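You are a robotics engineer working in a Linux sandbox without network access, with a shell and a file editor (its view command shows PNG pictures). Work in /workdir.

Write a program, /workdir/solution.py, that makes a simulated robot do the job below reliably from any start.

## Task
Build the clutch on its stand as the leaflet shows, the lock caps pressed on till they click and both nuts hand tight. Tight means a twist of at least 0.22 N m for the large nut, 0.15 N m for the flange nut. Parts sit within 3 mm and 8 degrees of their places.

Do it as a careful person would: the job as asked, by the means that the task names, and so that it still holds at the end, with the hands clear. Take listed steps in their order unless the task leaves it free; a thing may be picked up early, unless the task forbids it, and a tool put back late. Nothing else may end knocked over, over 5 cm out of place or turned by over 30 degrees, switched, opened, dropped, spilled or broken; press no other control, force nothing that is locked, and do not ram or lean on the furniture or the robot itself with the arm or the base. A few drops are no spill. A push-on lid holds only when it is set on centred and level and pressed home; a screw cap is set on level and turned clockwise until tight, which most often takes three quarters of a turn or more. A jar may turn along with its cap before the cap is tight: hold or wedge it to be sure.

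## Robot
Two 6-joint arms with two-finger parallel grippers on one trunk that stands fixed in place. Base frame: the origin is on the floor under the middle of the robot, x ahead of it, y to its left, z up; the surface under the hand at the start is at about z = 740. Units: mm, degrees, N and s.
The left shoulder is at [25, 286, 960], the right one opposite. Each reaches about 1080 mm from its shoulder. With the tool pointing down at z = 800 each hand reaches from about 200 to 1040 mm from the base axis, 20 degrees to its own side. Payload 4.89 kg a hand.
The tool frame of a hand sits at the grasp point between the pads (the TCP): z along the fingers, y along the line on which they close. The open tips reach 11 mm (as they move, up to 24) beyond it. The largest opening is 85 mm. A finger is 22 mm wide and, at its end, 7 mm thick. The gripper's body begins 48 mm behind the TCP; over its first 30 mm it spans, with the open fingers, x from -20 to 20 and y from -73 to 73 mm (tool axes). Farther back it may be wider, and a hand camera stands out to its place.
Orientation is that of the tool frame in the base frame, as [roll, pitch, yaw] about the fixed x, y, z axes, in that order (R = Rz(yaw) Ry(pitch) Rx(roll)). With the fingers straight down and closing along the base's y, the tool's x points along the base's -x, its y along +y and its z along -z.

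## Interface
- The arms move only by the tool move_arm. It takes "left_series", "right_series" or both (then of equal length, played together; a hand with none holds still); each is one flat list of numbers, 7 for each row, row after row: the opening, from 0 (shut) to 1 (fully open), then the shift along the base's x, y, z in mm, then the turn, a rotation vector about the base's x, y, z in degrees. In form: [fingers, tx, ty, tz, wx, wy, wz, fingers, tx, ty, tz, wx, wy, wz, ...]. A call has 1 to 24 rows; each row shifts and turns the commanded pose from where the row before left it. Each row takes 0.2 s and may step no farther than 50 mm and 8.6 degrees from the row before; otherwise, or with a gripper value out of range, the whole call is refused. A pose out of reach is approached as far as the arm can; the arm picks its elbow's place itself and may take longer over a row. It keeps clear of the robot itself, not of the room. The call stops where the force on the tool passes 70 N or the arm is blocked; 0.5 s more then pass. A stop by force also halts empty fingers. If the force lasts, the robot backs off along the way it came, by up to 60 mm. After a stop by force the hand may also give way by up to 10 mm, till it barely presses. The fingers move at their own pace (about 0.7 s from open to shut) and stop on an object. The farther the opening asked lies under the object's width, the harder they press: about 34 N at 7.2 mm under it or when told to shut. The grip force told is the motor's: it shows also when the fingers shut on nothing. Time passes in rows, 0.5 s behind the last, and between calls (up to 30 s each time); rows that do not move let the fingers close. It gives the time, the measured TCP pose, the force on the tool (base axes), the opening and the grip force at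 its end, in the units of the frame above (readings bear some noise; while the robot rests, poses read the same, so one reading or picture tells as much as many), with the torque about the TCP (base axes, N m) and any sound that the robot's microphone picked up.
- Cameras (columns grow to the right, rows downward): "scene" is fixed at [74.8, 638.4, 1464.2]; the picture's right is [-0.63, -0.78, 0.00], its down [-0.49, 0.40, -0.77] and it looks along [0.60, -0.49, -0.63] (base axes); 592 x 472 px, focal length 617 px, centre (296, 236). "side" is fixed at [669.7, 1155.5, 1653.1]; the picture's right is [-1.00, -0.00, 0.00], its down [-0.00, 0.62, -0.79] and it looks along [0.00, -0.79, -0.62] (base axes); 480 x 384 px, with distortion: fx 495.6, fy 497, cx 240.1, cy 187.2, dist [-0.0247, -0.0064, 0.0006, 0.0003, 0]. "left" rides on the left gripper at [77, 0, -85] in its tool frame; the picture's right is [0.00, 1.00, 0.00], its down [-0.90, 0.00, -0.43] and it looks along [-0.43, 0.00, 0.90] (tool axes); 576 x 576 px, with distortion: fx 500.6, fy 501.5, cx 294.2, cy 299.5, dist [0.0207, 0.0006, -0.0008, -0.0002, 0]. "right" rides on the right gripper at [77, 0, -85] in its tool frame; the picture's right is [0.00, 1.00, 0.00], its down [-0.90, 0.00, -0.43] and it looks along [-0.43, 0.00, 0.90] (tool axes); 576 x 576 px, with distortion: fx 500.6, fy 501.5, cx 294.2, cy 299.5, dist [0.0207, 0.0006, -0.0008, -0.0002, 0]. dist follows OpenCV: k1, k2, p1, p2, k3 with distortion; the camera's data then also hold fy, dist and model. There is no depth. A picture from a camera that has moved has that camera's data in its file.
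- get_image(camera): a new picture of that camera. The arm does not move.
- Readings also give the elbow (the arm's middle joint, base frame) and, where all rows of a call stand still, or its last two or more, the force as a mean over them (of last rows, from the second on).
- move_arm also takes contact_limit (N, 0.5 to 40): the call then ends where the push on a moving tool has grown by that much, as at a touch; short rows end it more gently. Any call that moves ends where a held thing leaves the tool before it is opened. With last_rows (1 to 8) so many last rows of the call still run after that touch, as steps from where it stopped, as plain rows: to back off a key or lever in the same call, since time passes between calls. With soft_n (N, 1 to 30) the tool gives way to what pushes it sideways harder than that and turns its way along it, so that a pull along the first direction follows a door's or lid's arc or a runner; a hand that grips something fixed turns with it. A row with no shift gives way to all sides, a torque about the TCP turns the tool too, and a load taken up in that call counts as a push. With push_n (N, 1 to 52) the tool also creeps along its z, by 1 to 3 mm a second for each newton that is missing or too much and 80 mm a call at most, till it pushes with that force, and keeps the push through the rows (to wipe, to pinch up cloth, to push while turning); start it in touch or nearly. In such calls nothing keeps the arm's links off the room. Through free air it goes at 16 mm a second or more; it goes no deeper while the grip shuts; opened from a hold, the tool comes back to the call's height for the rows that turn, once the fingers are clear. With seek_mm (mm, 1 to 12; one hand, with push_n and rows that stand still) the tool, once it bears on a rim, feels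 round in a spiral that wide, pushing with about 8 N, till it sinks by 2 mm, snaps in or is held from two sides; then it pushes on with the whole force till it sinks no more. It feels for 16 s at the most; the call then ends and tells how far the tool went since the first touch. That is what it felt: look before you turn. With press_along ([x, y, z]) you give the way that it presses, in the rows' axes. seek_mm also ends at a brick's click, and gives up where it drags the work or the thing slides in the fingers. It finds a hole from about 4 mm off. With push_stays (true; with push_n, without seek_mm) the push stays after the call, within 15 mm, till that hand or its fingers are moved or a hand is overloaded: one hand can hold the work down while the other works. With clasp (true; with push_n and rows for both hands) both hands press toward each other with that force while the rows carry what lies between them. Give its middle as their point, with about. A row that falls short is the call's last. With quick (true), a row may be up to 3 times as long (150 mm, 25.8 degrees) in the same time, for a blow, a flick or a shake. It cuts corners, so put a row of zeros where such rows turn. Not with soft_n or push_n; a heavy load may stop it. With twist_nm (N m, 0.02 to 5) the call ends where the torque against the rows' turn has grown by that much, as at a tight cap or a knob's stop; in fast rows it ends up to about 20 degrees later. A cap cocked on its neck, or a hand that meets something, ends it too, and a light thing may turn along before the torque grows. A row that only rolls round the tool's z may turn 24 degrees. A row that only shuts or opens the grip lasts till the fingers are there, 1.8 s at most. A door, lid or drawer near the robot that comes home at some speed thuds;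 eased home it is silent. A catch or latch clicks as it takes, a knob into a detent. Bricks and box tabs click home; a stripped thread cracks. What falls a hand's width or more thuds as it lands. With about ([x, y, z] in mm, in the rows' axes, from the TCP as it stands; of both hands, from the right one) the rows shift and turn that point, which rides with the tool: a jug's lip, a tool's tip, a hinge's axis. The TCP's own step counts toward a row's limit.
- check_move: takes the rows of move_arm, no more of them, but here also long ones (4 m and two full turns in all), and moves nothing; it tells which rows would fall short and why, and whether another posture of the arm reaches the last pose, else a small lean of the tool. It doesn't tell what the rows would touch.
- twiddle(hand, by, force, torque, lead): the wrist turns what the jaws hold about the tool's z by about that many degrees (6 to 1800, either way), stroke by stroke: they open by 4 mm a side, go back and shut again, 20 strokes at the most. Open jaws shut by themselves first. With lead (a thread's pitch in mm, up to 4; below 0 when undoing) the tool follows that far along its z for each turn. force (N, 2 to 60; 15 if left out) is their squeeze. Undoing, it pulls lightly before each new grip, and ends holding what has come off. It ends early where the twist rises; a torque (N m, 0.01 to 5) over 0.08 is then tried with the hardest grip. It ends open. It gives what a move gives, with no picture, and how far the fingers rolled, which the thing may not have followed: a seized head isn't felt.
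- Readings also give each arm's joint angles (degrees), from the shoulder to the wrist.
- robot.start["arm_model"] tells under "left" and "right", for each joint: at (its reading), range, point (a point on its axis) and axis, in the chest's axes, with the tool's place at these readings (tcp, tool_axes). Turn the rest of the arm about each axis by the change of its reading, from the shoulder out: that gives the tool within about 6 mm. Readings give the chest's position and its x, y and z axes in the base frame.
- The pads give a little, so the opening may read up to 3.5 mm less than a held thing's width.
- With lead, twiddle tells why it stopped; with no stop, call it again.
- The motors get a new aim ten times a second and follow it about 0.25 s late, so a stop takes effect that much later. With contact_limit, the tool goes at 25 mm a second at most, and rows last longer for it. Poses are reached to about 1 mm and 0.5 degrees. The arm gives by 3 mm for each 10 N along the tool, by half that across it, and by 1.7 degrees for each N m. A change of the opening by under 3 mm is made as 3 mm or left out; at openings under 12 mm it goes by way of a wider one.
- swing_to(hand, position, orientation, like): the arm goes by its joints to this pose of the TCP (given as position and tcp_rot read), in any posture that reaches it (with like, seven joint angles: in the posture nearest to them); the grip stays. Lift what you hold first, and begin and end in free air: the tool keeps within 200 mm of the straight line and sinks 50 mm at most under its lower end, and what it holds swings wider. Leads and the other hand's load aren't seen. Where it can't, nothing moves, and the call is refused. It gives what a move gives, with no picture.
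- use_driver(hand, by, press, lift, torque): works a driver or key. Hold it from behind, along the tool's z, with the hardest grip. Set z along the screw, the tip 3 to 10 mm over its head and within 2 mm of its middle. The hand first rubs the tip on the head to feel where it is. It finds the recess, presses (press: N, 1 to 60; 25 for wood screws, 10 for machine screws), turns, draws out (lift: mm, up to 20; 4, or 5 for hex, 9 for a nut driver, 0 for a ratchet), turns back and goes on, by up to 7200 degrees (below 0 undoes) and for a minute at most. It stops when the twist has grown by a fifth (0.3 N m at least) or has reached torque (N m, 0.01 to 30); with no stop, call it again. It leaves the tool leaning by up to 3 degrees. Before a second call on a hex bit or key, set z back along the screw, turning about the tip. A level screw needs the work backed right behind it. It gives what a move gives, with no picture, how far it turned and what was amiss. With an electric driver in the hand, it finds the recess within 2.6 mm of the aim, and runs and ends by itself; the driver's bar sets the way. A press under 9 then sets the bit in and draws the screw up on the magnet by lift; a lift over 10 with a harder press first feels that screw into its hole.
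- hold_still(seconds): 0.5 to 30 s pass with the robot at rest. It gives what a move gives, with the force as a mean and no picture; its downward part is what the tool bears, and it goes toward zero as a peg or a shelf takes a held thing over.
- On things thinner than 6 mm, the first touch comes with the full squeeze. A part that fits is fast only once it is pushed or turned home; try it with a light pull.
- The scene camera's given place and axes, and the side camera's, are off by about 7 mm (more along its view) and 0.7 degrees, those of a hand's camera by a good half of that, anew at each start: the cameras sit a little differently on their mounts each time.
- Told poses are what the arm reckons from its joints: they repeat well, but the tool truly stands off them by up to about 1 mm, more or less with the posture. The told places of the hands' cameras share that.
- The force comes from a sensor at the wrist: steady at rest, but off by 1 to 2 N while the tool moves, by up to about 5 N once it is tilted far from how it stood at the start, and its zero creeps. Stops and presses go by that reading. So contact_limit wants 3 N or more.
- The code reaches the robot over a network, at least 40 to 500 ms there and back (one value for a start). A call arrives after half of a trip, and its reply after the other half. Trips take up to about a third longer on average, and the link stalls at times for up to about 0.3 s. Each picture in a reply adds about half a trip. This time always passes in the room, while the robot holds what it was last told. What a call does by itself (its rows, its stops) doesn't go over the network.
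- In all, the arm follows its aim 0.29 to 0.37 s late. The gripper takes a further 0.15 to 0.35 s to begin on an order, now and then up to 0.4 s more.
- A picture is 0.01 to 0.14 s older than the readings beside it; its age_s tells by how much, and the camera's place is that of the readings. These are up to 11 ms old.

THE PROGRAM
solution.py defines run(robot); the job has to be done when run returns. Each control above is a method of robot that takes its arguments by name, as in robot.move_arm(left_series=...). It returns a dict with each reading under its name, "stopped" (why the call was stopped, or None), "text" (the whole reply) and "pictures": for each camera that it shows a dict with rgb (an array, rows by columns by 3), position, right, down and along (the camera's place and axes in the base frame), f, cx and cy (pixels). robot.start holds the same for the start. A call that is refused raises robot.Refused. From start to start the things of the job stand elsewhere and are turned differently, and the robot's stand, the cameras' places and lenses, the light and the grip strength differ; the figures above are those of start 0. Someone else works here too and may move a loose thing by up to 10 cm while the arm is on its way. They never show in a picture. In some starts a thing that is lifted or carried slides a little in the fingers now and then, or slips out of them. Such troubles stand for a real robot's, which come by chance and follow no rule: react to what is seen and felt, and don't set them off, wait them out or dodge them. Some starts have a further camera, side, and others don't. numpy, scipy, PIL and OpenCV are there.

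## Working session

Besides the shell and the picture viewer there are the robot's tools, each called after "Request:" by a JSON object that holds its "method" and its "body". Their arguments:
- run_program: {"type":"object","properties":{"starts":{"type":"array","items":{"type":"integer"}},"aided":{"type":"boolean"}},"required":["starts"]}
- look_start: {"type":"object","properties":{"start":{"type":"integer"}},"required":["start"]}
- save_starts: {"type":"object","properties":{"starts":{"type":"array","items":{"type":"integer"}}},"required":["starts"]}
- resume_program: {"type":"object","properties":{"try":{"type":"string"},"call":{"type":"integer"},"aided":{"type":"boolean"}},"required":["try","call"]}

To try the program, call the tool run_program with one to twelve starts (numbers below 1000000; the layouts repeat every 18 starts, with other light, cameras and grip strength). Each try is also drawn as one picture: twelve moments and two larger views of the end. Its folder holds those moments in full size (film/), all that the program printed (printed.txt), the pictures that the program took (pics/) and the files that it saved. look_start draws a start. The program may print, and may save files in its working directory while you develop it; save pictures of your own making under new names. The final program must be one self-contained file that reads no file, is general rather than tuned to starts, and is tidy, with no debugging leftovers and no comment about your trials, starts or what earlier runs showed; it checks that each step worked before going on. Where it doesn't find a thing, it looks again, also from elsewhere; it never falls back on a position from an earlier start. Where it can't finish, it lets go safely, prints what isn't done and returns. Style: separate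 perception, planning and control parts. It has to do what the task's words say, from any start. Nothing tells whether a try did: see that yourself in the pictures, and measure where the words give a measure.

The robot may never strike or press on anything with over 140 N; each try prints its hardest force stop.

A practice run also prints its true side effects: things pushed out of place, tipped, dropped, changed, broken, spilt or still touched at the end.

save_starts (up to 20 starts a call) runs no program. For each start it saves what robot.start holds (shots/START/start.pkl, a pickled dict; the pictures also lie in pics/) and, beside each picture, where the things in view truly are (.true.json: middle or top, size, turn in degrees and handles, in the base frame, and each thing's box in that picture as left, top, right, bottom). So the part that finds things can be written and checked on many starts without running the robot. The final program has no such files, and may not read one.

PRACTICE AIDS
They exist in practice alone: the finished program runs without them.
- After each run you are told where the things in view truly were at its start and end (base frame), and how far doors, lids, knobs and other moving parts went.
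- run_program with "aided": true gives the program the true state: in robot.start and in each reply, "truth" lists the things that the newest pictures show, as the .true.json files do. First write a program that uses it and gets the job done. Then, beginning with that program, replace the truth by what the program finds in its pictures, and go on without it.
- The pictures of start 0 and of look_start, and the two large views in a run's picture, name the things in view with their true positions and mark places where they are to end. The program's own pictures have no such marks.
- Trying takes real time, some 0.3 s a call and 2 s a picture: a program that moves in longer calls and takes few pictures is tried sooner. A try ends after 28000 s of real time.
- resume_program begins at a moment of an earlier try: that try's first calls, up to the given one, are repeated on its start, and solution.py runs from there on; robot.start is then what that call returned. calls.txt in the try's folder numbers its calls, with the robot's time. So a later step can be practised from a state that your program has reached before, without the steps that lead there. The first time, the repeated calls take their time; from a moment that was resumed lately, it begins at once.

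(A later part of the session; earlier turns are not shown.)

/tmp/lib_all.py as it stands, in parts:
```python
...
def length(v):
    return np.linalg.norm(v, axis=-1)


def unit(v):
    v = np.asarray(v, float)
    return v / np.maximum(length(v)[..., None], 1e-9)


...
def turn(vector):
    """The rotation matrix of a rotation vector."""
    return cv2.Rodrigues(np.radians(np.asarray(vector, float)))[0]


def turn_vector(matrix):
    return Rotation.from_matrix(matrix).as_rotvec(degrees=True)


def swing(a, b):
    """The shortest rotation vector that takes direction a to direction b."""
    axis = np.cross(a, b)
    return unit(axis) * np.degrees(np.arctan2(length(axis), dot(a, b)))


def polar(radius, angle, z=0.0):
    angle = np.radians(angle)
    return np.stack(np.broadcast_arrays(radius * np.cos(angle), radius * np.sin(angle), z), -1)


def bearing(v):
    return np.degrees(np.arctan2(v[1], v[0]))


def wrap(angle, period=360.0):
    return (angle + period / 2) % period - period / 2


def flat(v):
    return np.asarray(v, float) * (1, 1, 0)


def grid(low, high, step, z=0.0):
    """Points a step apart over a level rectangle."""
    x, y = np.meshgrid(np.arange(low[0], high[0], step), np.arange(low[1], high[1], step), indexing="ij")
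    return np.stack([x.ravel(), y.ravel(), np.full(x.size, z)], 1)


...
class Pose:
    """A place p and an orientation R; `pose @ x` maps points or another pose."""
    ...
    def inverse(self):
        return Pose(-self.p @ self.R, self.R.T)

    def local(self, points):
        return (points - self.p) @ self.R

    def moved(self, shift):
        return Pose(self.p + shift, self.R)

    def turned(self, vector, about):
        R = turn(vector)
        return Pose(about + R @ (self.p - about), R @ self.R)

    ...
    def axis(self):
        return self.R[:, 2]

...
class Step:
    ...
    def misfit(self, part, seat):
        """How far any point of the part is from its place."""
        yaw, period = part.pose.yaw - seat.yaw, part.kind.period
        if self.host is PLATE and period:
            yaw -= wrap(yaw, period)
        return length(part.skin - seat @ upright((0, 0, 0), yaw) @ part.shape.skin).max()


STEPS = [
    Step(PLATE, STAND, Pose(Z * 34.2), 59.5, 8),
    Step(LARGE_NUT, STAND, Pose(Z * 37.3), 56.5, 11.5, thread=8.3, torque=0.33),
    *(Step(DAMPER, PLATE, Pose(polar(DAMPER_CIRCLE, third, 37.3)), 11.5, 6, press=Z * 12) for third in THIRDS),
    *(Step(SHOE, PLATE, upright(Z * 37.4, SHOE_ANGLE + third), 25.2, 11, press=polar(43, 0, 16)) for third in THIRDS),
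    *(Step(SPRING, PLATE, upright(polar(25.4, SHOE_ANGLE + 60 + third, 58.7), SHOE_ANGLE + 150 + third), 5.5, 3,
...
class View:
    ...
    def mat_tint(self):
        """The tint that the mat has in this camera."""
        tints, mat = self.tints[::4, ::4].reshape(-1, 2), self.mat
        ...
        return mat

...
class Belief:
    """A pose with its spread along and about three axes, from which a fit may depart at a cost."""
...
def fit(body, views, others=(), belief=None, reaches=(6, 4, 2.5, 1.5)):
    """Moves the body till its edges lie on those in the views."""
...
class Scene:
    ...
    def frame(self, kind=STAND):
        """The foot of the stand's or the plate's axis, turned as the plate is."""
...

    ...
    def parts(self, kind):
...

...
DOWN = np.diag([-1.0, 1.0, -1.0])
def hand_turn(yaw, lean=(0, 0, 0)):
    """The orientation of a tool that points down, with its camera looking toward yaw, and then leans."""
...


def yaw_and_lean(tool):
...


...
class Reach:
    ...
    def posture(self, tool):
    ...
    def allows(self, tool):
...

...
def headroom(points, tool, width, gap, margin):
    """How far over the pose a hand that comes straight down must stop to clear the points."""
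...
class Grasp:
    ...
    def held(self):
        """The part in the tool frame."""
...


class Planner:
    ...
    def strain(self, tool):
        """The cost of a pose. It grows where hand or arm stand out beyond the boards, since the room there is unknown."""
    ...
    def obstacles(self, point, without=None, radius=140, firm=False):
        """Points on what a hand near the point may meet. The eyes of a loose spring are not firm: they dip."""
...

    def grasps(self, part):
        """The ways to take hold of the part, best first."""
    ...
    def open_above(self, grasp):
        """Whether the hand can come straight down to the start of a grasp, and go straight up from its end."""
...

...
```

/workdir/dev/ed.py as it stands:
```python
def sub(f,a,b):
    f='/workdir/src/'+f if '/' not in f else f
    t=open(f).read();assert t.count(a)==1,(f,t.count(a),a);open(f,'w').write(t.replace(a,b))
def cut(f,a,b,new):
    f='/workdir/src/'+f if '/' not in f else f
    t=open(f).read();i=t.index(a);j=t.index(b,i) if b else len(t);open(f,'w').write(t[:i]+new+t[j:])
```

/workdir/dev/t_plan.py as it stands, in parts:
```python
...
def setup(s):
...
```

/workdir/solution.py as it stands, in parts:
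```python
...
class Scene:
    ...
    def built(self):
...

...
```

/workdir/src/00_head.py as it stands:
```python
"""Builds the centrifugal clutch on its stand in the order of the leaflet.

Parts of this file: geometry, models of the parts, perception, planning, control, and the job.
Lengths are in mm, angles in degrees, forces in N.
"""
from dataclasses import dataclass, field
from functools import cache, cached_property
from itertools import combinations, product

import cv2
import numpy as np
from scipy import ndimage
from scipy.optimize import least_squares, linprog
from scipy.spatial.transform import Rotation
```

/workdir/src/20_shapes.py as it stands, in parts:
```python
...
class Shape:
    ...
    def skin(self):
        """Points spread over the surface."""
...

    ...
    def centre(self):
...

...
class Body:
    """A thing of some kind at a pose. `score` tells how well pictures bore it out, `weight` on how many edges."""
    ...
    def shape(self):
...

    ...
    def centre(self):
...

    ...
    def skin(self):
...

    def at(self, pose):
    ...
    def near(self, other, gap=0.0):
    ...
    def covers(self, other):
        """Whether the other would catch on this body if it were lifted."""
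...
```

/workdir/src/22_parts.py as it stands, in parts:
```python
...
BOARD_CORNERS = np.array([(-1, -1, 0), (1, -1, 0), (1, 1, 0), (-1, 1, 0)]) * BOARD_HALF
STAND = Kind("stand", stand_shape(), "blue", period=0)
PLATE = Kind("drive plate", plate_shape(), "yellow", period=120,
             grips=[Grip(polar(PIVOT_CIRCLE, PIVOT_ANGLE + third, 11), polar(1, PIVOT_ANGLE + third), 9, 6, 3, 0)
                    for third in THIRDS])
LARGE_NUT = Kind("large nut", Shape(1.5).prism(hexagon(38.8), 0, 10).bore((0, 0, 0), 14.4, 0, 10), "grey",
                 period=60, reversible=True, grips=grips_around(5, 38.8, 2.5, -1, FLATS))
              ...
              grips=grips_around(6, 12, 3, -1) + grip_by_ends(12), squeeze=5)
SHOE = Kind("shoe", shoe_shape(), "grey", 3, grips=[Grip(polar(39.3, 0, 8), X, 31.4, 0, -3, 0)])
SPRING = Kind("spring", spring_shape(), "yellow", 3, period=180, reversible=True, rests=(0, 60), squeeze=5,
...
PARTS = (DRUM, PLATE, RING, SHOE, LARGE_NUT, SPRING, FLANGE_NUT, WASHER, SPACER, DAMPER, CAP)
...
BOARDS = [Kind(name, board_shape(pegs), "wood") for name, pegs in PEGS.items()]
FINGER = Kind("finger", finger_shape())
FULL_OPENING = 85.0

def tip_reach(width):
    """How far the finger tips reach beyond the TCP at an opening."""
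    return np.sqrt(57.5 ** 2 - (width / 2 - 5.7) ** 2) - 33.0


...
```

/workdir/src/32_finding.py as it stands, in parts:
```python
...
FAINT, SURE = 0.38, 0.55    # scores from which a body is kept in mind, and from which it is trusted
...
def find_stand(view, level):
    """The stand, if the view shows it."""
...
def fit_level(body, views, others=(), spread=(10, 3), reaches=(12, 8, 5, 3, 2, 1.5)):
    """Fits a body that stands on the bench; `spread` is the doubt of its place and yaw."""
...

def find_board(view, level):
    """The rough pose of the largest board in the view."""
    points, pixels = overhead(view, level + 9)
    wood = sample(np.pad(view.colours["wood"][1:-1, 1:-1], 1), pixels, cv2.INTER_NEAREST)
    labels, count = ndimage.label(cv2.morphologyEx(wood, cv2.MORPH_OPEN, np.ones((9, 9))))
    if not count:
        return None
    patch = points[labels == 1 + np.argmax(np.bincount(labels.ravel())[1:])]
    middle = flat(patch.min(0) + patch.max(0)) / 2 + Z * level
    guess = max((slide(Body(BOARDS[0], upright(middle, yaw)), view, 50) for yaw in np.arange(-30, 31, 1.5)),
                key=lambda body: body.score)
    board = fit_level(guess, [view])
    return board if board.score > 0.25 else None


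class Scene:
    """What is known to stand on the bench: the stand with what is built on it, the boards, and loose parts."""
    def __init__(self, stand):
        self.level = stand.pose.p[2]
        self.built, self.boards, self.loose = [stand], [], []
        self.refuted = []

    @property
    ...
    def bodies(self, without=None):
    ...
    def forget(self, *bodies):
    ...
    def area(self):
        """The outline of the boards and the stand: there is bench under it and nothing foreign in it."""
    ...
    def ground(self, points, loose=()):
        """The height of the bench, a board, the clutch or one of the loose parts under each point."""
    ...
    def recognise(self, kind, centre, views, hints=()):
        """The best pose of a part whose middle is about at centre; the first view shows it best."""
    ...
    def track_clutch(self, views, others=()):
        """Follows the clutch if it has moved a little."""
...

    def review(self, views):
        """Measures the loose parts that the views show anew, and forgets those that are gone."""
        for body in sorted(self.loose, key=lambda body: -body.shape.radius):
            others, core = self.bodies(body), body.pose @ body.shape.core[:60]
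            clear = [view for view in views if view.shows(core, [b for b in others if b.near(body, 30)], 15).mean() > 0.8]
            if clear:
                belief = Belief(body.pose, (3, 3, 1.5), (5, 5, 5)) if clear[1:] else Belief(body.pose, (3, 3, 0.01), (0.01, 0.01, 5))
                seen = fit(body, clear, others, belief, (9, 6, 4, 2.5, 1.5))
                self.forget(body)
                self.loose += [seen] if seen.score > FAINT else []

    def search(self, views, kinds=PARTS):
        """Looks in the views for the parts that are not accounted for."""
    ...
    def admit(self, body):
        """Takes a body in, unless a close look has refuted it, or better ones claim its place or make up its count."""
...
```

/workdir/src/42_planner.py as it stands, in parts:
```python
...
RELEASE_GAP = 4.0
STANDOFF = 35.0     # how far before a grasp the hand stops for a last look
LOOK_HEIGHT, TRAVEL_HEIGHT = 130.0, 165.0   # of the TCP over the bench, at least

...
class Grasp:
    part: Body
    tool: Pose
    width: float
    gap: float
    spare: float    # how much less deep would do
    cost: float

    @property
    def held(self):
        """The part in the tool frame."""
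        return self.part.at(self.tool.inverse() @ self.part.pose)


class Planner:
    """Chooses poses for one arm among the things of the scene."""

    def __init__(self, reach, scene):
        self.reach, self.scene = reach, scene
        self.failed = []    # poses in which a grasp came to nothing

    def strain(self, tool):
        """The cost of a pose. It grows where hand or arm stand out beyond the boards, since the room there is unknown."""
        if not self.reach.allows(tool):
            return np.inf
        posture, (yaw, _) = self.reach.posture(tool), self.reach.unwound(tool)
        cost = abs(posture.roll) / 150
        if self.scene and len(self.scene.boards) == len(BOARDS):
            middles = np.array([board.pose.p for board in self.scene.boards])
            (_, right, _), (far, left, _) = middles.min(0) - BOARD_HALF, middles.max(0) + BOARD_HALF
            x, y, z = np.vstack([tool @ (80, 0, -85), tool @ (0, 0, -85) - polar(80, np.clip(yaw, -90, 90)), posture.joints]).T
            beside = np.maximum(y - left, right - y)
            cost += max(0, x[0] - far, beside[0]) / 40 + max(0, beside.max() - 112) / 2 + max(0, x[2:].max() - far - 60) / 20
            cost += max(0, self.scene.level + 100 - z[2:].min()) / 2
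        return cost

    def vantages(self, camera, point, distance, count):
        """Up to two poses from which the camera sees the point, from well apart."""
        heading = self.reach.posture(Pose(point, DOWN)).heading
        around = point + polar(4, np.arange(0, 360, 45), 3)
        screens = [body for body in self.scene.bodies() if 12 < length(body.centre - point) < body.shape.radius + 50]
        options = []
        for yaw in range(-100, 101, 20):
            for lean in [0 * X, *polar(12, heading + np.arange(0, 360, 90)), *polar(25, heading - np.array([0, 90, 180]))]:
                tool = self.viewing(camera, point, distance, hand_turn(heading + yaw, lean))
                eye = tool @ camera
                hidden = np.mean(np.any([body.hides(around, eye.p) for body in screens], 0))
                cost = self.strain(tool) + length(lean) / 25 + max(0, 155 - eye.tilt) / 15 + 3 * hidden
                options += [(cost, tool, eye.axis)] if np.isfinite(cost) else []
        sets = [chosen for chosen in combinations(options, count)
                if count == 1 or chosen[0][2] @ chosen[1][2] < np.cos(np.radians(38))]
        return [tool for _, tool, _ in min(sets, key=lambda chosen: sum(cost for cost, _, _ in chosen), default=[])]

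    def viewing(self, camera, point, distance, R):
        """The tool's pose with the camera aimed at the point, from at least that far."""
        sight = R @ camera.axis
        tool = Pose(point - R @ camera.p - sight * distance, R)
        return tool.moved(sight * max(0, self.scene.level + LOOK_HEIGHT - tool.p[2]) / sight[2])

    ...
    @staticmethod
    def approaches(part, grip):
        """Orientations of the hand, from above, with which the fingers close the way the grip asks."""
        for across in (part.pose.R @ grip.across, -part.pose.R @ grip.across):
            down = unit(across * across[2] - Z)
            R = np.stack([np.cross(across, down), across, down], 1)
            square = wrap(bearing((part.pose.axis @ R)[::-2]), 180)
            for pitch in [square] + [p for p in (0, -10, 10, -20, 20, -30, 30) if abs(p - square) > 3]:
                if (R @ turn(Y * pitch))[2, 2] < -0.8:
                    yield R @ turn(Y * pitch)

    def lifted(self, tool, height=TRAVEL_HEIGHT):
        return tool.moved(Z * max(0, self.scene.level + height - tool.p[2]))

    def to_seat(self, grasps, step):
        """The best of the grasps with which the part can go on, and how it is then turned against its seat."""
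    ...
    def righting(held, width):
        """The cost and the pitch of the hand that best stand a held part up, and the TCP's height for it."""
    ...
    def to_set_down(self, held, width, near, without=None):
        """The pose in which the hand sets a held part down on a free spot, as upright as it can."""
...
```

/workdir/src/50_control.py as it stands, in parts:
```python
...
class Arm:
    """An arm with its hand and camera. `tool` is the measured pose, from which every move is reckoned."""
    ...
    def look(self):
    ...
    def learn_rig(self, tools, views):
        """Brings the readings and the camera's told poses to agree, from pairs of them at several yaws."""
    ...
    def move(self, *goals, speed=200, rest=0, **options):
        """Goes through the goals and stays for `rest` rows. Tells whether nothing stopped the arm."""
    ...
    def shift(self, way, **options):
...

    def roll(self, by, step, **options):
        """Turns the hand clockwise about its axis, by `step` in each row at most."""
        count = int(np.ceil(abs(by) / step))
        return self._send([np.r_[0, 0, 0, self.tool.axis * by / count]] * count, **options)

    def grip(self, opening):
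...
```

```bash
cd /workdir/dev; python3 - <<'E'
from ed import *
f='42_planner.py'
cut(f,"    def approaches(","    def lifted",'''    def approaches(line, axis):
        """Orientations of the hand, from above, with the fingers closing along a line; the first is square to the axis."""
        for across in (line, -line):
            down = unit(across * across[2] - Z)
            R = np.stack([np.cross(across, down), across, down], 1)
            square = wrap(bearing((axis @ R)[::-2]), 180)
            for pitch in [square] + [p for p in (0, -10, 10, -20, 20, -30, 30) if abs(p - square) > 3]:
                if (R @ turn(Y * pitch))[2, 2] < -0.8:
                    yield R @ turn(Y * pitch)

''')
E
export OMP_NUM_THREADS=1 OPENBLAS_NUM_THREADS=1; (python3 t_plan.py 0 1 2 5 9 > /tmp/a.txt 2>&1 & python3 t_plan.py 10 11 12 16 17 > /tmp/b.txt 2>&1; wait); cat /tmp/a.txt /tmp/b.txt | sed 's/  */ /g'
```

```text
0 17s spri t56 RIGHT c5.6 lean1 pitch54 -> t13 yaw-75 1s; spri c4.0 lean10 gap10 x8 w9 1s
1 17s damp c3.6 lean0 gap6 x-7 w12 1s; spri c2.6 lean0 gap10 x3 w45 1s; spri c3.6 lean7 gap10 x-8 w9 1s; spri c3.3 lean10 gap10 x-5 w45 1s; cap t89 RIGHT c1.6 lean0 pitch66 -> t23 yaw90 1s
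2 15s spri c4.3 lean30 gap10 x-9 w46 1s; spri t0 NONE
5 21s spri c7.6 lean10 gap6 x-15 w9 1s; cap t179 RIGHT c2.0 lean10 pitch66 -> t103 yaw119 3s
9 14s spri t44 RIGHT c3.7 lean0 pitch12 -> t41 yaw15 1s; spri c2.9 lean0 gap6 x-1 w45 1s; cap t85 RIGHT c4.8 lean0 pitch66 -> t19 yaw44 1s; cap t91 RIGHT c3.8 lean1 pitch0 -> t90 yaw0 1s
10 17s shoe c10.7 lean5 gap10 x-1 w31 0s; spri t57 RIGHT c3.4 lean0 pitch51 -> t20 yaw45 1s; cap t89 RIGHT c1.5 lean0 pitch66 -> t23 yaw14 1s
11 15s damp t89 RIGHT c6.9 lean0 pitch66 -> t155 yaw59 1s; spri t14 NONE
12 19s spri c9.2 lean0 gap4 x13 w9 1s; spri c4.5 lean0 gap10 x-13 w9 1s; cap t89 RIGHT c3.2 lean19 pitch66 -> t3 yaw0 2s
16 13s damp c3.5 lean0 gap6 x8 w12 1s; cap t89 RIGHT c1.6 lean0 pitch66 -> t23 yaw-14 1s
17 14s shoe c8.0 lean7 gap10 x-1 w31 0s; spri c4.4 lean0 gap10 x14 w9 1s; cap t89 RIGHT c1.7 lean10 pitch-33 -> t46 yaw0 1s; nut t43 RIGHT c2.4 lean29 pitch18 -> t1 yaw-45 1s
```

```bash
cd /workdir/dev; export OMP_NUM_THREADS=1 OPENBLAS_NUM_THREADS=1; python3 - <<'E'
from t_plan import *
sc,P=setup(10);pl=P['right']
for st in STEPS[:5]: sc.built.append(Body(st.kind,sc.frame(st.host)@st.seat))
b=min(sc.parts(SHOE),key=lambda b:b.centre[1]);step=STEPS[5];seat=sc.frame(PLATE)@step.seat;pts=pl.obstacles(seat@SHOE.shape.centre)
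for g in pl.grasps(b)[:8]:
    t=seat@g.held.pose.inverse();print('%.1f lean %.0f slant %.0f spare %.1f strain %.1f room %.1f'%(g.cost,180-g.tool.tilt,180-g.held.pose.tilt,g.spare,pl.strain(t),headroom(pts,t,g.width,4,1.2)),pl.open_above(g),pl.reach.posture(t).roll)
E
```

```text
10.7 lean 5 slant 7 spare 3.0 strain 0.9 room 9.1 True 138.46392225294125
13.9 lean 5 slant 7 spare 3.0 strain 0.3 room 9.1 True -41.53607774705877
22.2 lean 8 slant 0 spare 3.0 strain 0.9 room 9.3 True 136.40097936246366
27.9 lean 11 slant 3 spare 3.0 strain 0.9 room 9.2 True 135.4631851349423
31.6 lean 11 slant 3 spare 3.0 strain 0.3 room 9.2 True -44.5368148650577
44.9 lean 21 slant 13 spare 3.0 strain 0.9 room 8.4 True 133.09182011801744
49.0 lean 21 slant 13 spare 3.0 strain 0.3 room 8.4 True -46.90817988198256
```

```bash
cd /workdir/dev; python3 - <<'E'
from ed import *
sub('42_planner.py',"(0, -10, 10, -20, 20, -30, 30) if abs(p - square) > 3","(0, -5, 5, -10, 10, -18, 18, -30, 30) if abs(p - square) > 2")
sub('22_parts.py',"X, 31.4, 0, -3, 0)","X, 31.4, 0, -4, 0)")
E
cat > ../src/52_skills.py <<'E'
# ======================================================================================
# Control: what one arm can do in the scene
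# ======================================================================================

class Setback(Exception):
    """Something did not go as planned; it may be tried again."""


class Worker:
    """An arm with its skills. `held` is the part between its fingers, in the tool frame."""

    def __init__(self, arm):
        self.arm, self.planner = arm, Planner(arm.reach)
        self.held, self.grasp, self.held_width = None, None, 0.0

    @property
    def scene(self):
        return self.planner.scene

    @property
    def load(self):
        """The held part in the base frame."""
        return self.held.at(self.arm.tool @ self.held.pose)

    # ---- moving and looking ----------------------------------------------------------

    def check_hold(self):
        if self.held and self.arm.width < max(self.held_width - 2.5, 0.5 * self.held_width):
            raise Setback(f"the {self.held.kind.name} has slipped from the fingers")

    def go(self, *goals, **options):
        unhindered = self.arm.move(*goals, **options)
        self.check_hold()
        if not unhindered or length(self.arm.tool.p - goals[-1].p) > 5:
            raise Setback("the arm did not get where it was sent")

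    def travel(self, goal, height=TRAVEL_HEIGHT):
        """Goes up, across and down, and comes to rest."""
        self.go(self.planner.lifted(self.arm.tool, height), self.planner.lifted(goal, height), goal, rest=3)

    def descend_to(self, goal, width, least=0.0, without=None):
        """Travels to a pose among other things, and feels its way where it comes close to them."""
        room = max(least, headroom(self.planner.obstacles(goal.p, without), goal, width, 0, 8) + 8)
        self.travel(goal.moved(Z * room))
        if room:
            self.go(goal, speed=50, rest=1, contact_limit=8)

    def park(self):
        self.travel(self.planner.parking())

    def look_at(self, point, distance=CLOSE, count=2):
        self.arm.opening = FULL_OPENING
        roll = self.arm.reach.posture(self.arm.tool).roll
        views = []
        for tool in sorted(self.planner.vantages(self.arm.camera, point, distance, count),
                           key=lambda tool: abs(self.arm.reach.posture(tool).roll - roll)):
            self.travel(tool, LOOK_HEIGHT)
            views.append(self.arm.look())
        return views

    # ---- taking and leaving ----------------------------------------------------------

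    def take(self, grasp):
        """Closes the fingers on a part, after a last look that it still lies there."""
        arm, part, name = self.arm, grasp.part, grasp.part.kind.name
        arm.opening = grasp.width + grasp.gap
        self.descend_to(grasp.tool @ Pose(-Z * STANDOFF), arm.opening)
        seen = fit(part, [arm.look()], self.scene.bodies(part), Belief(part.pose, (2, 2, 0.01), (0.01, 0.01, 3)))
        if seen.score < min(FAINT, 0.6 * part.score) or length(seen.centre - part.centre) > 2:
            raise Setback(f"the {name} is not where it was")
        goal = seen.pose @ grasp.held.pose.inverse()
        self.go(goal @ Pose(-Z * (STANDOFF - 5)), speed=25)
        self.planner.failed.append(grasp.tool)
        arm.move(goal, speed=20, contact_limit=7)
        short = (goal.p - arm.tool.p) @ goal.axis
        if short > grasp.spare + 1:
            raise Setback(f"the fingers met something on their way to the {name}")
        arm.grip(grasp.width - part.kind.squeeze)
        if not max(grasp.width - 3.2, 1) < arm.width < grasp.width + 2.5:
            arm.grip(grasp.width + grasp.gap)
            raise Setback(f"the fingers did not close on the {name}")
        self.planner.failed.pop()
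        view = arm.look()
        expected = arm.tool @ grasp.held.pose.moved(arm.tool.local(goal.p) * (1, 0, 1))
        self.held, self.grasp, self.held_width = part.at(arm.tool.inverse() @ expected), grasp, arm.width
        self.measure_hold(view)

    def measure_hold(self, view):
        seen = fit_in_hand(self.load, view, self.arm.tool)
        self.held = seen.at(self.arm.tool.inverse() @ seen.pose)

    def lift(self):
        self.scene.forget(self.grasp.part)
        self.go(self.arm.tool.moved(Z * 22), speed=25, contact_limit=16)

    def let_go(self):
        """Opens the fingers a little and draws them off the part."""
        self.arm.grip(max(self.grasp.width, self.arm.width) + RELEASE_GAP)
        self.held = None
        self.go(self.arm.tool.moved(30 * (Z if self.arm.tool.tilt > 140 else -self.arm.tool.axis)), speed=50)

    def set_down(self, tool):
        """Leaves the held part on the ground; `tool` is the pose in which it touches."""
        self.travel(tool.moved(Z * 22))
        self.arm.move(tool.moved(-Z * 0.5), speed=12, contact_limit=5)
        self.check_hold()
        part = self.load
        self.let_go()
        self.scene.refuted.clear()
        self.scene.loose.append(Body(part.kind, part.pose, 1.0))

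    # ---- building --------------------------------------------------------------------

    def height_over(self, step):
        return self.load.pose.p[2] - (self.scene.frame(step.host) @ step.seat).p[2]

    def insert(self, step, twist):
        """Brings the held part on to its pin or shaft, so far that it may be let go."""
        arm = self.arm

        def seat():
            return self.scene.frame(step.host) @ step.seat @ twist

        def tool_at(height):
            return (seat() @ self.held.pose.inverse()).moved(Z * height)

        self.descend_to(tool_at(step.lead + 10), self.grasp.width, least=10)
        for _ in range(3):
            view = arm.look()
            self.measure_hold(view)
            self.scene.track_clutch([view], [self.load])
            room = headroom(self.planner.obstacles(tool_at(0).p), tool_at(0), self.grasp.width, RELEASE_GAP, 1.0)
            if room > step.slack + 0.5 or not arm.reach.allows(tool_at(0)):
                raise Setback(f"the {step.kind.name} has shifted in the fingers")
            self.go(tool_at(step.lead + 6), speed=25, rest=1)
            self.lean_to(seat().p)
            arm.shift(Z * (max(room, step.thread - 1, 0) - 0.7 - self.height_over(step)), speed=15, contact_limit=6)
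            self.check_hold()
            if self.height_over(step) > step.slack:
                arm.move(rest=4, push_n=10, seek_mm=2.5, press_along=[0, 0, -1])
                self.check_hold()
            if self.height_over(step) <= step.slack:
                return
            self.go(arm.tool.moved(Z * (step.lead + 10 - self.height_over(step))), speed=25, rest=2, contact_limit=25)
        raise Setback(f"the {step.kind.name} does not go on")

    def press(self, part, step):
        """Presses a part home with the shut fingers. Tells whether it clicked."""
        arm, point = self.arm, part.pose @ step.press
        outward = unit(flat(point - self.scene.stand.centre))
        tool = min((Pose(point - 1.5 * outward + Z * tip_reach(0), hand_turn(bearing(outward) + quarter))
                    for quarter in (-90, 90)), key=self.planner.strain)
        arm.opening = 0
        self.descend_to(tool.moved(Z * 4), 0, least=10)
        for force in (16, 24, 32) if step.click else (12,):
            arm.move(rest=8, push_n=force)
            if "snap" in " ".join(arm.heard):
                break
        self.go(arm.tool.moved(Z * 30), speed=50, slack=15)
        return "snap" in " ".join(arm.heard)

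    def regrip(self):
        """Takes the held nut anew, centred on the shaft, with the wrist wound back as far as it goes."""
        arm, nut = self.arm, self.load
        arm.grip(self.grasp.width * 1.16 + 5)
        back = 60 * ((160 - arm.reach.posture(arm.tool).roll) // 60)
        if back > 0:
            arm.roll(-back, 23)
        height = nut.pose.p[2] + self.grasp.held.pose.p[2]
        arm.move(Pose(flat(self.scene.stand.pose.p) + Z * height, hand_turn(yaw_and_lean(arm.tool)[0])), speed=25)
        self.held = self.grasp.held.at(self.grasp.held.pose.moved(Z * (arm.tool.p[2] - height)))
        arm.grip(0)

    def screw(self, step):
        """Runs the held nut down its thread and tightens it. Tells whether it is tight."""
        arm = self.arm
        for _ in range(14):
            free = arm.roll(max(15, arm.reach.posture(arm.tool).roll + 155), 15, push_n=5, twist_nm=0.6 * step.torque)
            self.regrip()
            if not free and self.height_over(step) < 2.5 and self.tighten(step.torque):
                return True
        return False

    def tighten(self, torque):
        """Turns on in small steps till the nut bears the torque at rest."""
        arm, before = self.arm, self.arm.torque[2]
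        for _ in range(60):
            arm.roll(1.0, 1.0, rest=2)
            if arm.torque[2] - before >= torque:
                print(f"  tight at {arm.torque[2] - before:.2f} N m")
                return True
        return False
E
cat > ../src/60_job.py <<'E'
# ======================================================================================
# The job
# ======================================================================================

TRIES = 8           # for each step
SEATED = 2.3        # how far any point of a part may be off its place


class Unfinished(Exception):
    """The job cannot go on."""


class Job:
    def __init__(self, robot):
        self.workers = {side: Worker(Arm(robot, side)) for side in ("left", "right")}
        self.worker = self.workers["right"]
        self.scene = None
        self.to_do = list(STEPS)

    def run(self):
        try:
            self.get_to_know_the_bench()
            while self.to_do:
                self.carry_out(self.to_do[0])
                print(f"done: {self.to_do.pop(0).kind.name}")
        except (Unfinished, Setback) as why:
            print(f"cannot go on: {why}")
            self.recover()
        with suppress(Setback):
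            self.worker.park()
        print("not done: " + ", ".join(step.kind.name for step in self.to_do) if self.to_do else "the clutch is built")

    def use(self, side):
        """Hands the bench over to one arm."""
        if self.worker is not self.workers[side]:
            self.worker.park()
            self.worker = self.workers[side]
        return self.worker

    def worker_at(self, point):
        aside = point[1] - self.scene.stand.centre[1]
        return self.worker if abs(aside) < 60 else self.use("left" if aside > 0 else "right")

    # ---- finding things --------------------------------------------------------------

    def get_to_know_the_bench(self):
        for side, way in (("right", -Y), ("left", Y)):
            worker = self.use(side)
            stand = self.calibrate(worker)
            worker.planner.scene = self.scene = self.scene or Scene(stand)
            worker.arm.offset = self.scene.stand.pose.p - stand.pose.p
            self.find_board(worker, way)

    def calibrate(self, worker):
        """Finds the stand with one arm's camera, and from several sides of it how that camera is mounted."""
        arm, planner = worker.arm, worker.planner
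        places = [self.scene.stand.pose.p] if self.scene else []
        for place in places + [np.array([x, y, planner.level]) for y in (0, 250, -250) for x in (640, 450, 820)]:
            for view in worker.look_at(place, FAR, 1):
                view.mat = arm.mat = view.mat_tint()
                stand = find_stand(view, planner.level)
                if not stand:
                    continue
                tools, views = [], []
                for tool in planner.round_the_stand(arm.camera, stand):
                    worker.travel(tool, LOOK_HEIGHT)
                    tools.append(arm.tool)
                    views.append(arm.look())
                found = calibrate(views, stand)
                if found:
                    arm.learn_rig(tools, views)
                    arm.mount = found[0]
                    return found[1]
        raise Unfinished("the stand is not to be seen")

    def find_board(self, worker, way):
        """Finds the board on one side of the stand, and the parts around it."""
        scene = self.scene
        for ahead, aside in product((0, -130, 130), (260, 400)):
            for view in worker.look_at(scene.stand.pose.p + ahead * X + aside * way, FAR, 1):
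                board = find_board(view, scene.level)
                if not board or (board.centre - scene.stand.centre) @ way < 0:
                    continue
                views = [view for place in quarters(board) for view in worker.look_at(place, MIDDLING, 1)]
                board = max((fit_level(Body(kind, board.pose), views) for kind in BOARDS), key=lambda body: body.score)
                if board.score > 0.3:
                    scene.boards.append(board)
                    scene.search(views, [kind for kind in PARTS if home_of(kind) is board.kind])
                    return
        raise Unfinished("a parts board is not to be seen")

    def sweeps(self, kind):
        """Lists of places to look at for a missing part, the likeliest first."""
        scene = self.scene
        boards = sorted(scene.boards, key=lambda board: board.kind is not home_of(kind))
        yield from ([body.centre * (1, 1, 0) + Z * scene.level] for body in scene.lost[::-1] if body.kind is kind)
        yield quarters(boards[0])
        yield scene.stand.centre + polar(70, np.arange(45, 360, 90))
        yield quarters(boards[1])
        yield grid(scene.area.min(0) - 30, scene.area.max(0) + 100, 170, scene.level)

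    def locate(self, kind):
        """A loose part of the kind, measured from close by."""
        scene = self.scene
        for bar in (SURE, FAINT):
            scene.refuted.clear()
            sweeps = self.sweeps(kind)
            while True:
                while scene.parts(kind):
                    part = self.inspect(scene.parts(kind)[0], bar)
                    if part:
                        return part
                places = next(sweeps, None)
                if places is None:
                    break
                for place in places:
                    if not scene.parts(kind):
                        scene.search(self.worker_at(place).look_at(place, MIDDLING), [kind])
        raise Unfinished(f"no {kind.name} is to be seen")

    def inspect(self, part, bar=FAINT):
        """Looks at a part and its neighbours from close by. Returns it if it is there."""
        scene = self.scene
        views = self.worker_at(part.centre).look_at(part.centre)
        scene.forget(part)
        scene.review(views)
        seen = scene.recognise(part.kind, part.centre, views, [part]) if views else None
        if not (seen and seen.score > bar and scene.admit(seen)):
            scene.refuted.append(part)
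            scene.lost.append(part)
        scene.search(views)
        return seen if seen in scene.loose else None

    # ---- building --------------------------------------------------------------------

    def put_aside(self, part):
        """Moves a part to a free spot, and stands it up as far as one grasp allows. Tells whether there was a way."""
        worker = self.worker
        planner = worker.planner
        grasps = sorted(planner.grasps(part), key=lambda grasp: grasp.cost + planner.righting(grasp.held, grasp.width)[0])
        for grasp in islice(filter(planner.open_above, grasps), 10):
            tool = planner.to_set_down(grasp.held, grasp.width, part.centre)
            if tool:
                print(f"  laying the {part.kind.name} down anew")
                worker.take(grasp)
                worker.lift()
                worker.set_down(planner.to_set_down(worker.held, grasp.width, part.centre) or tool)
                return True
        return False

    def fetch(self, step):
        """Takes a part for the step in a way in which it can go on. Returns how it will be turned against its seat."""
        for _ in range(6):
            part = self.locate(step.kind)
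            planner = self.worker.planner
            hindrances = [other for other in self.scene.loose if other is not part and other.covers(part)]
            plan = None if hindrances else planner.to_seat(planner.grasps(part), step)
            if plan:
                self.worker.take(plan[0])
                self.worker.lift()
                return plan[1]
            if hindrances or not self.put_aside(part):
                hindrances = hindrances or [other for other in self.scene.loose if other is not part and other.near(part, 20)]
                if not any(seen and self.put_aside(seen) for seen in map(self.inspect, hindrances)):
                    break
        raise Setback(f"there is no way to take the {step.kind.name}")

    def look_at_seat(self, step):
        """The step's part if it is at or over its seat."""
        scene = self.scene
        views = self.worker.look_at(scene.frame(step.host) @ step.seat @ step.kind.shape.centre)
        scene.track_clutch(views, [Body(step.kind, scene.frame(step.host) @ step.seat)])
        if step.kind is LARGE_NUT:
            scene.refit_plate(views)
        seated = Body(step.kind, scene.frame(step.host) @ step.seat)
        hints = [seated.at(seated.pose.moved(Z * height)) for height in np.arange(0, min(step.lead, 26) + 1, 2.5)]
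        part = scene.recognise(step.kind, seated.centre, views, hints)
        return part if part.score > FAINT + 0.07 else None

    def carry_out(self, step):
        part, fast = None, not (step.click or step.torque)
        for worker in self.workers.values():
            worker.arm.heard.clear()
        for _ in range(TRIES):
            try:
                if part is None:
                    twist = self.fetch(step)
                    self.worker.insert(step, twist)
                elif step.torque:
                    self.worker.take(self.worker.planner.grasps(part)[0])
                else:
                    fast = self.worker.press(part, step) or fast
                if step.torque:
                    fast = self.worker.screw(step)
                if self.worker.held:
                    self.worker.let_go()
            except Setback as why:
                print(f"  {why}")
                self.recover()
            part = self.look_at_seat(step)
            if part:
                seat = self.scene.frame(step.host) @ step.seat
                if fast and step.misfit(part, seat) < SEATED:
                    self.scene.built.append(part)
                    return
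                over = step.misfit(part, seat.moved(Z * (part.pose.p - seat.p)[2])) < SEATED
                if not (over and (step.torque or step.press is not None)):
                    print(f"  the {step.kind.name} does not sit right")
                    self.scene.loose.append(Body(part.kind, part.pose, 1.0))
                    part = None
        raise Unfinished(f"the {step.kind.name} would not go on")

    def recover(self):
        """Frees the hand: sets down what it still holds, or notes where that was lost."""
        worker, arm = self.worker, self.worker.arm
        if worker.held:
            try:
                worker.check_hold()
                arm.shift(Z * 25, speed=25, contact_limit=25)
                tool = worker.planner.to_set_down(worker.held, worker.grasp.width, arm.tool.p)
                if tool and not arm.stopped:
                    worker.set_down(tool)
            except Setback:
                pass
        if worker.held:
            self.scene.lost.append(worker.load)
            arm.grip(worker.grasp.width + RELEASE_GAP)
            worker.held = None
        arm.shift(-arm.tool.axis * 25, speed=25)


def run(robot):
    Job(robot).run()
E
python3 - <<'E'
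from ed import *
sub('00_head.py','from dataclasses','from contextlib import suppress\nfrom dataclasses')
sub('00_head.py','combinations, product','combinations, islice, product')
sub('22_parts.py','def tip_reach','''def home_of(kind):
    """The board on or near which a part is laid out: the parts that come in threes belong to the shoes."""
    return BOARDS[kind.count == 3]


def quarters(board):
    return board.pose @ (0.55 * BOARD_CORNERS)


def tip_reach''')
f='32_finding.py'
sub(f,"        self.refuted = []\n","        self.refuted = []   # parts that a close look did not bear out\n        self.lost = []      # parts where they were last known\n")
sub(f,"    def review(self, views):\n        \"\"\"Measures the loose parts that the views show anew, and forgets those that are gone.\"\"\"\n",'''    def refit_plate(self, views):
        """Measures the plate anew, which may have turned along with its nut."""
        plate = self.built.pop()
        seen = self.recognise(PLATE, plate.centre, views, [plate])
        self.built.append(seen if seen.score > FAINT else plate)

    def review(self, views):
        """Measures the boards and the loose parts that the views show anew, and forgets parts that are gone."""
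        for k, board in enumerate(self.boards):
            seen = fit_level(board, views, self.loose, (0.3, 0.1), (4, 2.5, 1.5))
            self.boards[k] = seen if seen.score > FAINT else board
''')
sub(f,"def find_board(","""def fit_in_hand(body, view, tool):
    \"\"\"Fits a held part. One view cannot tell the distance or tilt of a small one, so these are kept unless it has slid.\"\"\"
    large = body.shape.radius > 30
    kept = Belief(body.pose, (1.5, 0.3, 1 if large else 0.01), (2, 2, 2) if large else (0.01, 0.01, 2), tool.R)
    seen = fit(body, [view], belief=kept, reaches=(10, 6, 4, 2.5, 1.5) if large else (4, 2.5, 1.5))
    return seen if seen.score > 0.3 else body


def find_board(""")
f='42_planner.py'
sub(f,"    def __init__(self, reach, scene):\n","    def __init__(self, reach, scene=None):\n")
sub(f,"    def strain(self, tool):",'''    @property
    def level(self):
        return self.scene.level if self.scene else ROUGH_LEVEL

    def parking(self):
        return Pose(flat(self.reach.shoulder) * (1, 0.85, 0) + (340, 0, self.level + 310), DOWN)

    def round_the_stand(self, camera, stand):
        """Poses that show the stand from different sides and in different parts of the picture."""
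        heading = self.reach.posture(Pose(stand.centre, DOWN)).heading
        for yaw, lean, distance, aside in ((100, 0, 200, 0 * X), (40, 0, 280, 50 * X), (0, 20, 200, 40 * Y),
                                           (0, -20, 210, -40 * Y), (-40, 0, 280, -50 * X), (-100, 0, 200, 0 * X)):
            tools = (self.viewing(camera, stand.centre + aside, distance, hand_turn(heading + yaw, polar(lean - less, heading + 90)))
                     for less in (0, 10, 20, 30))
            yield from islice(filter(self.reach.allows, tools), 1)

    def strain(self, tool):''')
sub(f,"max(0, self.scene.level + LOOK_HEIGHT","max(0, self.level + LOOK_HEIGHT")
sub(f,"max(0, self.scene.level + height - tool.p[2])","max(0, self.level + height - tool.p[2])")
sub(f,"screens = [body for body in self.scene.bodies() if 12 < length(body.centre - point) < body.shape.radius + 50]","screens = [body for body in (self.scene.bodies() if self.scene else ())\n                   if 12 < length(body.centre - point) < body.shape.radius + 50]")
cut(f,"        if self.scene and len(self.scene.boards)","            (_, right, _)","""        if self.scene:
            middles = np.array([board.pose.p for board in self.scene.boards]
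                               + [self.scene.stand.pose.p + side * 280 * Y for side in (-1, 1)][len(self.scene.boards):])
""")
sub(f,"LOOK_HEIGHT, TRAVEL_HEIGHT =","ROUGH_LEVEL = 740.0\nCLOSE, MIDDLING, FAR = 180.0, 330.0, 480.0   # distances to look from\nLOOK_HEIGHT, TRAVEL_HEIGHT =")
f='50_control.py'
sub(f,"def roll(self, by, step, **options):","def roll(self, by, step, rest=0, **options):")
sub(f,"by / count]] * count, **options)","by / count]] * count + [np.zeros(6)] * rest, **options)")
f='52_skills.py'
sub(f,"def go(self, *goals, **options):","def go(self, *goals, slack=5, **options):")
sub(f,"goals[-1].p) > 5:","goals[-1].p) > slack:")
E
cat > hook.py <<'E'
import pickle,time,os,sys,functools,io
np.set_printoptions(precision=2,suppress=True,linewidth=220)
_T0=time.time();_N=dict(call=0,pic=0,clock=0);_V=[]
def log(*a):
    with open('log.txt','a') as f: f.write('%4.0f %4.0f c%d '%(time.time()-_T0,_N['clock'],_N['call'])+' '.join(map(str,a))+'\n')
_print=print
def print(*a): log('>>',*a); (_print(*a) if not str(a[0]).startswith('done') else None)
def say(b): return '%s c(%.1f %.1f %.2f) yaw %.1f tilt %.1f s %.2f'%(b.kind.name,*b.centre,b.pose.yaw,b.pose.tilt,b.score) if b else 'None'
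_KINDS={k.name:k for k in (*PARTS,*BOARDS,STAND,FINGER)}
def _b(b): return (b.kind.name,b.pose.p,b.pose.R,b.score)
def _B(t): return Body(_KINDS[t[0]],Pose(t[1],t[2]),t[3])
def _after(cls,name):
    def deco(g):
        f=getattr(cls,name)
        @functools.wraps(f)
        def w(self,*a,**k):
            r=f(self,*a,**k);g(self,r,*a,**k);return r
        setattr(cls,name,w)
    return deco
class _Rob:
    def __init__(s,r): s.r=r;s.start=r.start;s.Refused=r.Refused
    def get_image(s,**k): _N['call']+=1;return s.r.get_image(**k)
    def move_arm(s,**k): _N['call']+=1;r=s.r.move_arm(**k);_N['clock']=r['clock'];s.last=r;return r
@_after(Arm,'_send')
def _(a,r,rows,**k):
    rep=a.robot.last
    if a.stopped or rep.get('heard') or 'push_n' in k or sys._getframe(3).f_code.co_name=='tighten':
        log('   send',{x:v for x,v in k.items() if x!='press_along'},'p',a.tool.p,'roll %.1f'%a.reach.posture(a.tool).roll,'F',a.force,'T',a.torque,'w',a.width,(a.stopped or '')[:100],{x:v for x,v in rep.items() if not x.startswith(('left','right','chest','stopped')) and x not in('text','clock','truth','pictures')} or '')
@_after(Arm,'look')
def _(a,v):
    v.n=_N['call'];j=_N.get('job');sc=j.scene;w=j.workers[a.side]
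    pickle.dump(dict(jpg=cv2.imencode('.png',v.rgb)[1],lens=(v.focal,v.middle,v.distortion),pose=(v.pose.p,v.pose.R),tool=(a.tool.p,a.tool.R),width=a.width,mat=a.mat,side=a.side,why=[sys._getframe(i).f_code.co_name for i in(2,3)],
        held=w.held and _b(w.held),scene=sc and [[_b(b) for b in L] for L in(sc.built,sc.boards,sc.loose)]),open('v%03d.pkl'%v.n,'wb'))
_rec=Scene.recognise
def _r(s,kind,centre,views,hints=()):
    b=_rec(s,kind,centre,views,hints)
    if hints: log('  rec',[v.n for v in views],say(b),'d',b.centre-hints[0].centre,'gap %.1f'%(b.skin[:,2]-s.ground(b.centre[None])[0]).min());pickle.dump(([v.n for v in views],_b(b),centre,[_b(h) for h in hints]),open('r%03d.pkl'%views[0].n,'wb'))
    return b
Scene.recognise=_r
@_after(Job,'find_board')
def _(j,r,w,way): log('board',say(j.scene.boards[-1]),'mount',w.arm.mount.p,'offset',w.arm.offset,'bias',w.arm.bias,'\n'+'; '.join('%s %.2f'%(b.kind.name,b.score) for b in j.scene.loose))
_take=Worker.take
def _t(w,g):
    log('  take',g.part.kind.name,'w %.0f gap %d cost %.1f spare %.1f lean %.0f yaw %.0f'%(g.width,g.gap,g.cost,g.spare,180-g.tool.tilt,yaw_and_lean(g.tool)[0]),'held',g.held.centre);_take(w,g);log('  taken w',w.arm.width)
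Worker.take=_t
_mh=Worker.measure_hold
def _m(w,v):
    a=w.held;_mh(w,v);b=w.held;log('  hold',v.n,'s %.2f'%b.score,'moved',b.centre-a.centre,turn_vector(b.pose.R@a.pose.R.T),'w',w.arm.width);pickle.dump(([v.n],_b(w.load)),open('r%03d.pkl'%v.n,'wb'))
Worker.measure_hold=_m
_tc=Scene.track_clutch
def _c(s,v,o=()):
    a=s.frame();_tc(s,v,o);b=s.frame();log('  track',(b.p-a.p)[:2],'%.2f'%(b.yaw-a.yaw))
Scene.track_clutch=_c
@_after(Worker,'insert')
def _(w,r,step,tw): log('  inserted',w.load.pose.p-(w.scene.frame(step.host)@step.seat).p,'F',w.arm.force)
def _save(j):
    S=dict(scene=[[_b(b) for b in L] for L in(j.scene.built,j.scene.boards,j.scene.loose)],level=j.scene.level,todo=len(j.to_do),side=j.worker.arm.side,
      arms={k:(w.arm.bias,w.arm.offset,(w.arm.mount.p,w.arm.mount.R),(w.arm.rig.p,w.arm.rig.R),w.arm.mat,w.arm.opening,w.arm.step_axes) for k,w in j.workers.items()},call=_N['call'])
    pickle.dump(S,open('s%02d.pkl'%(len(STEPS)-len(j.to_do)),'wb'));log('STEP',len(STEPS)-len(j.to_do),j.to_do[0].kind.name)
_co=Job.carry_out
def _o(j,step):
    _save(j)
    if len(STEPS)-len(j.to_do)>=UNTIL: raise Unfinished('enough')
    _co(j,step)
Job.carry_out=_o
RESUME=None;UNTIL=99
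def run(robot):
    if RESUME: robot.start['pictures']=pickle.load(open('/workdir/shots/0/start.pkl','rb'))['pictures']
    j=_N['job']=Job(_Rob(robot))
    if RESUME:
        S=pickle.load(open('/workdir/runs/'+RESUME,'rb'));sc=j.scene=Scene(_B(S['scene'][0][0]));sc.level=S['level'];sc.built,sc.boards,sc.loose=[[_B(t) for t in L] for L in S['scene']]
        j.to_do=j.to_do[-S['todo']:];j.worker=j.workers[S['side']];j.get_to_know_the_bench=lambda:None;_N['call']=S['call']
        for k,w in j.workers.items():
            a=w.arm;a.bias,a.offset,m,r,a.mat,a.opening,a.step_axes=S['arms'][k];a.mount=Pose(*m);a.rig=Pose(*r);a._take(robot.start);w.planner.scene=sc
    j.run()
E
cat >> ../src/52_skills.py <<'E'
E
python3 - <<'E'
from ed import *
sub('52_skills.py',"    def insert(self, step, twist):",'''    def lean_to(self, point):
        """Makes up for the arm's coarse steps: leans the hand a little, to bring a small part over the point."""
        tool, foot = self.arm.tool, self.load.pose.p
        if self.held.shape.radius < 14:
            lean = swing(unit(foot - tool.p), unit(foot + flat(point - foot) - tool.p))
            self.go(tool.turned(unit(lean) * min(length(lean), 14 / self.held.shape.radius), tool.p))

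    def insert(self, step, twist):''')
E
echo "UNTIL=3" > /tmp/t.py; python3 build.py hook.py /tmp/t.py
```

```text
2093 lines
```

Request:
{"method": "run_program", "body": {"starts": [0], "aided": true}}

```text
start 0: the program ran to its end; ended at 381 s after 162 calls; force stops 0; side effects: none; picture: runs/022_start0/film.png
truly, at the start (base frame, mm): clutch stand middle [687.0, -1.0, 787.0], turned -152.0 degrees; drive plate middle [782.0, 248.0, 777.0], turned -90.0 degrees; clutch drum middle [807.0, 406.0, 771.0], turned -166.0 degrees; retaining ring middle [641.0, 469.0, 753.0], turned 105.0 degrees; brass spacer middle [653.0, 130.0, 747.0], turned 169.0 degrees; thick washer middle [600.0, 280.0, 761.0], turned -90.0 degrees; clutch shoe middle [865.0, -162.0, 760.0], turned 56.0 degrees; rubber damper middle [581.0, -130.0, 746.0], turned 93.0 degrees; clutch spring middle [580.0, -351.0, 753.0], turned 173.0 degrees; clutch shoe middle [610.0, -263.0, 762.0], turned -126.0 degrees; rubber damper middle [717.0, -233.0, 755.0], turned -18.0 degrees; clutch spring middle [869.0, -277.0, 747.0], turned 29.0 degrees; clutch shoe middle [801.0, -409.0, 762.0], turned 53.0 degrees; rubber damper middle [711.0, -435.0, 746.0], turned 107.0 degrees; clutch spring middle [655.0, -131.0, 744.0], turned -164.0 degrees; large nut middle [686.0, 354.0, 754.0], turned -57.0 degrees
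truly, at the end (base frame, mm): clutch stand middle [687.0, -2.0, 787.0], turned -152.0 degrees; drive plate middle [687.0, -2.0, 788.0], turned -120.0 degrees; clutch drum middle [807.0, 406.0, 771.0], turned -166.0 degrees; retaining ring middle [641.0, 469.0, 753.0], turned 105.0 degrees; brass spacer middle [653.0, 130.0, 747.0], turned 169.0 degrees; thick washer middle [600.0, 280.0, 761.0], turned -90.0 degrees; clutch shoe middle [865.0, -162.0, 760.0], turned 56.0 degrees; rubber damper middle [581.0, -130.0, 746.0], turned 93.0 degrees; clutch spring middle [580.0, -351.0, 753.0], turned 173.0 degrees; clutch shoe middle [610.0, -263.0, 762.0], turned -126.0 degrees; clutch spring middle [869.0, -277.0, 747.0], turned 29.0 degrees; clutch shoe middle [801.0, -409.0, 762.0], turned 53.0 degrees; rubber damper middle [711.0, -435.0, 746.0], turned 107.0 degrees; clutch spring middle [655.0, -131.0, 744.0], turned -164.0 degrees; large nut middle [687.0, -2.0, 782.0], turned 31.0 degrees; flange nut middle [618.0, 227.0, 755.0], turned 87.0 degrees
  tight at 0.47 N m
cannot go on: enough
not done: damper, damper, shoe, shoe, shoe, spring, spring, spring, retaining ring, lock cap, lock cap, lock cap, spacer, drum, washer, flange nut
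```

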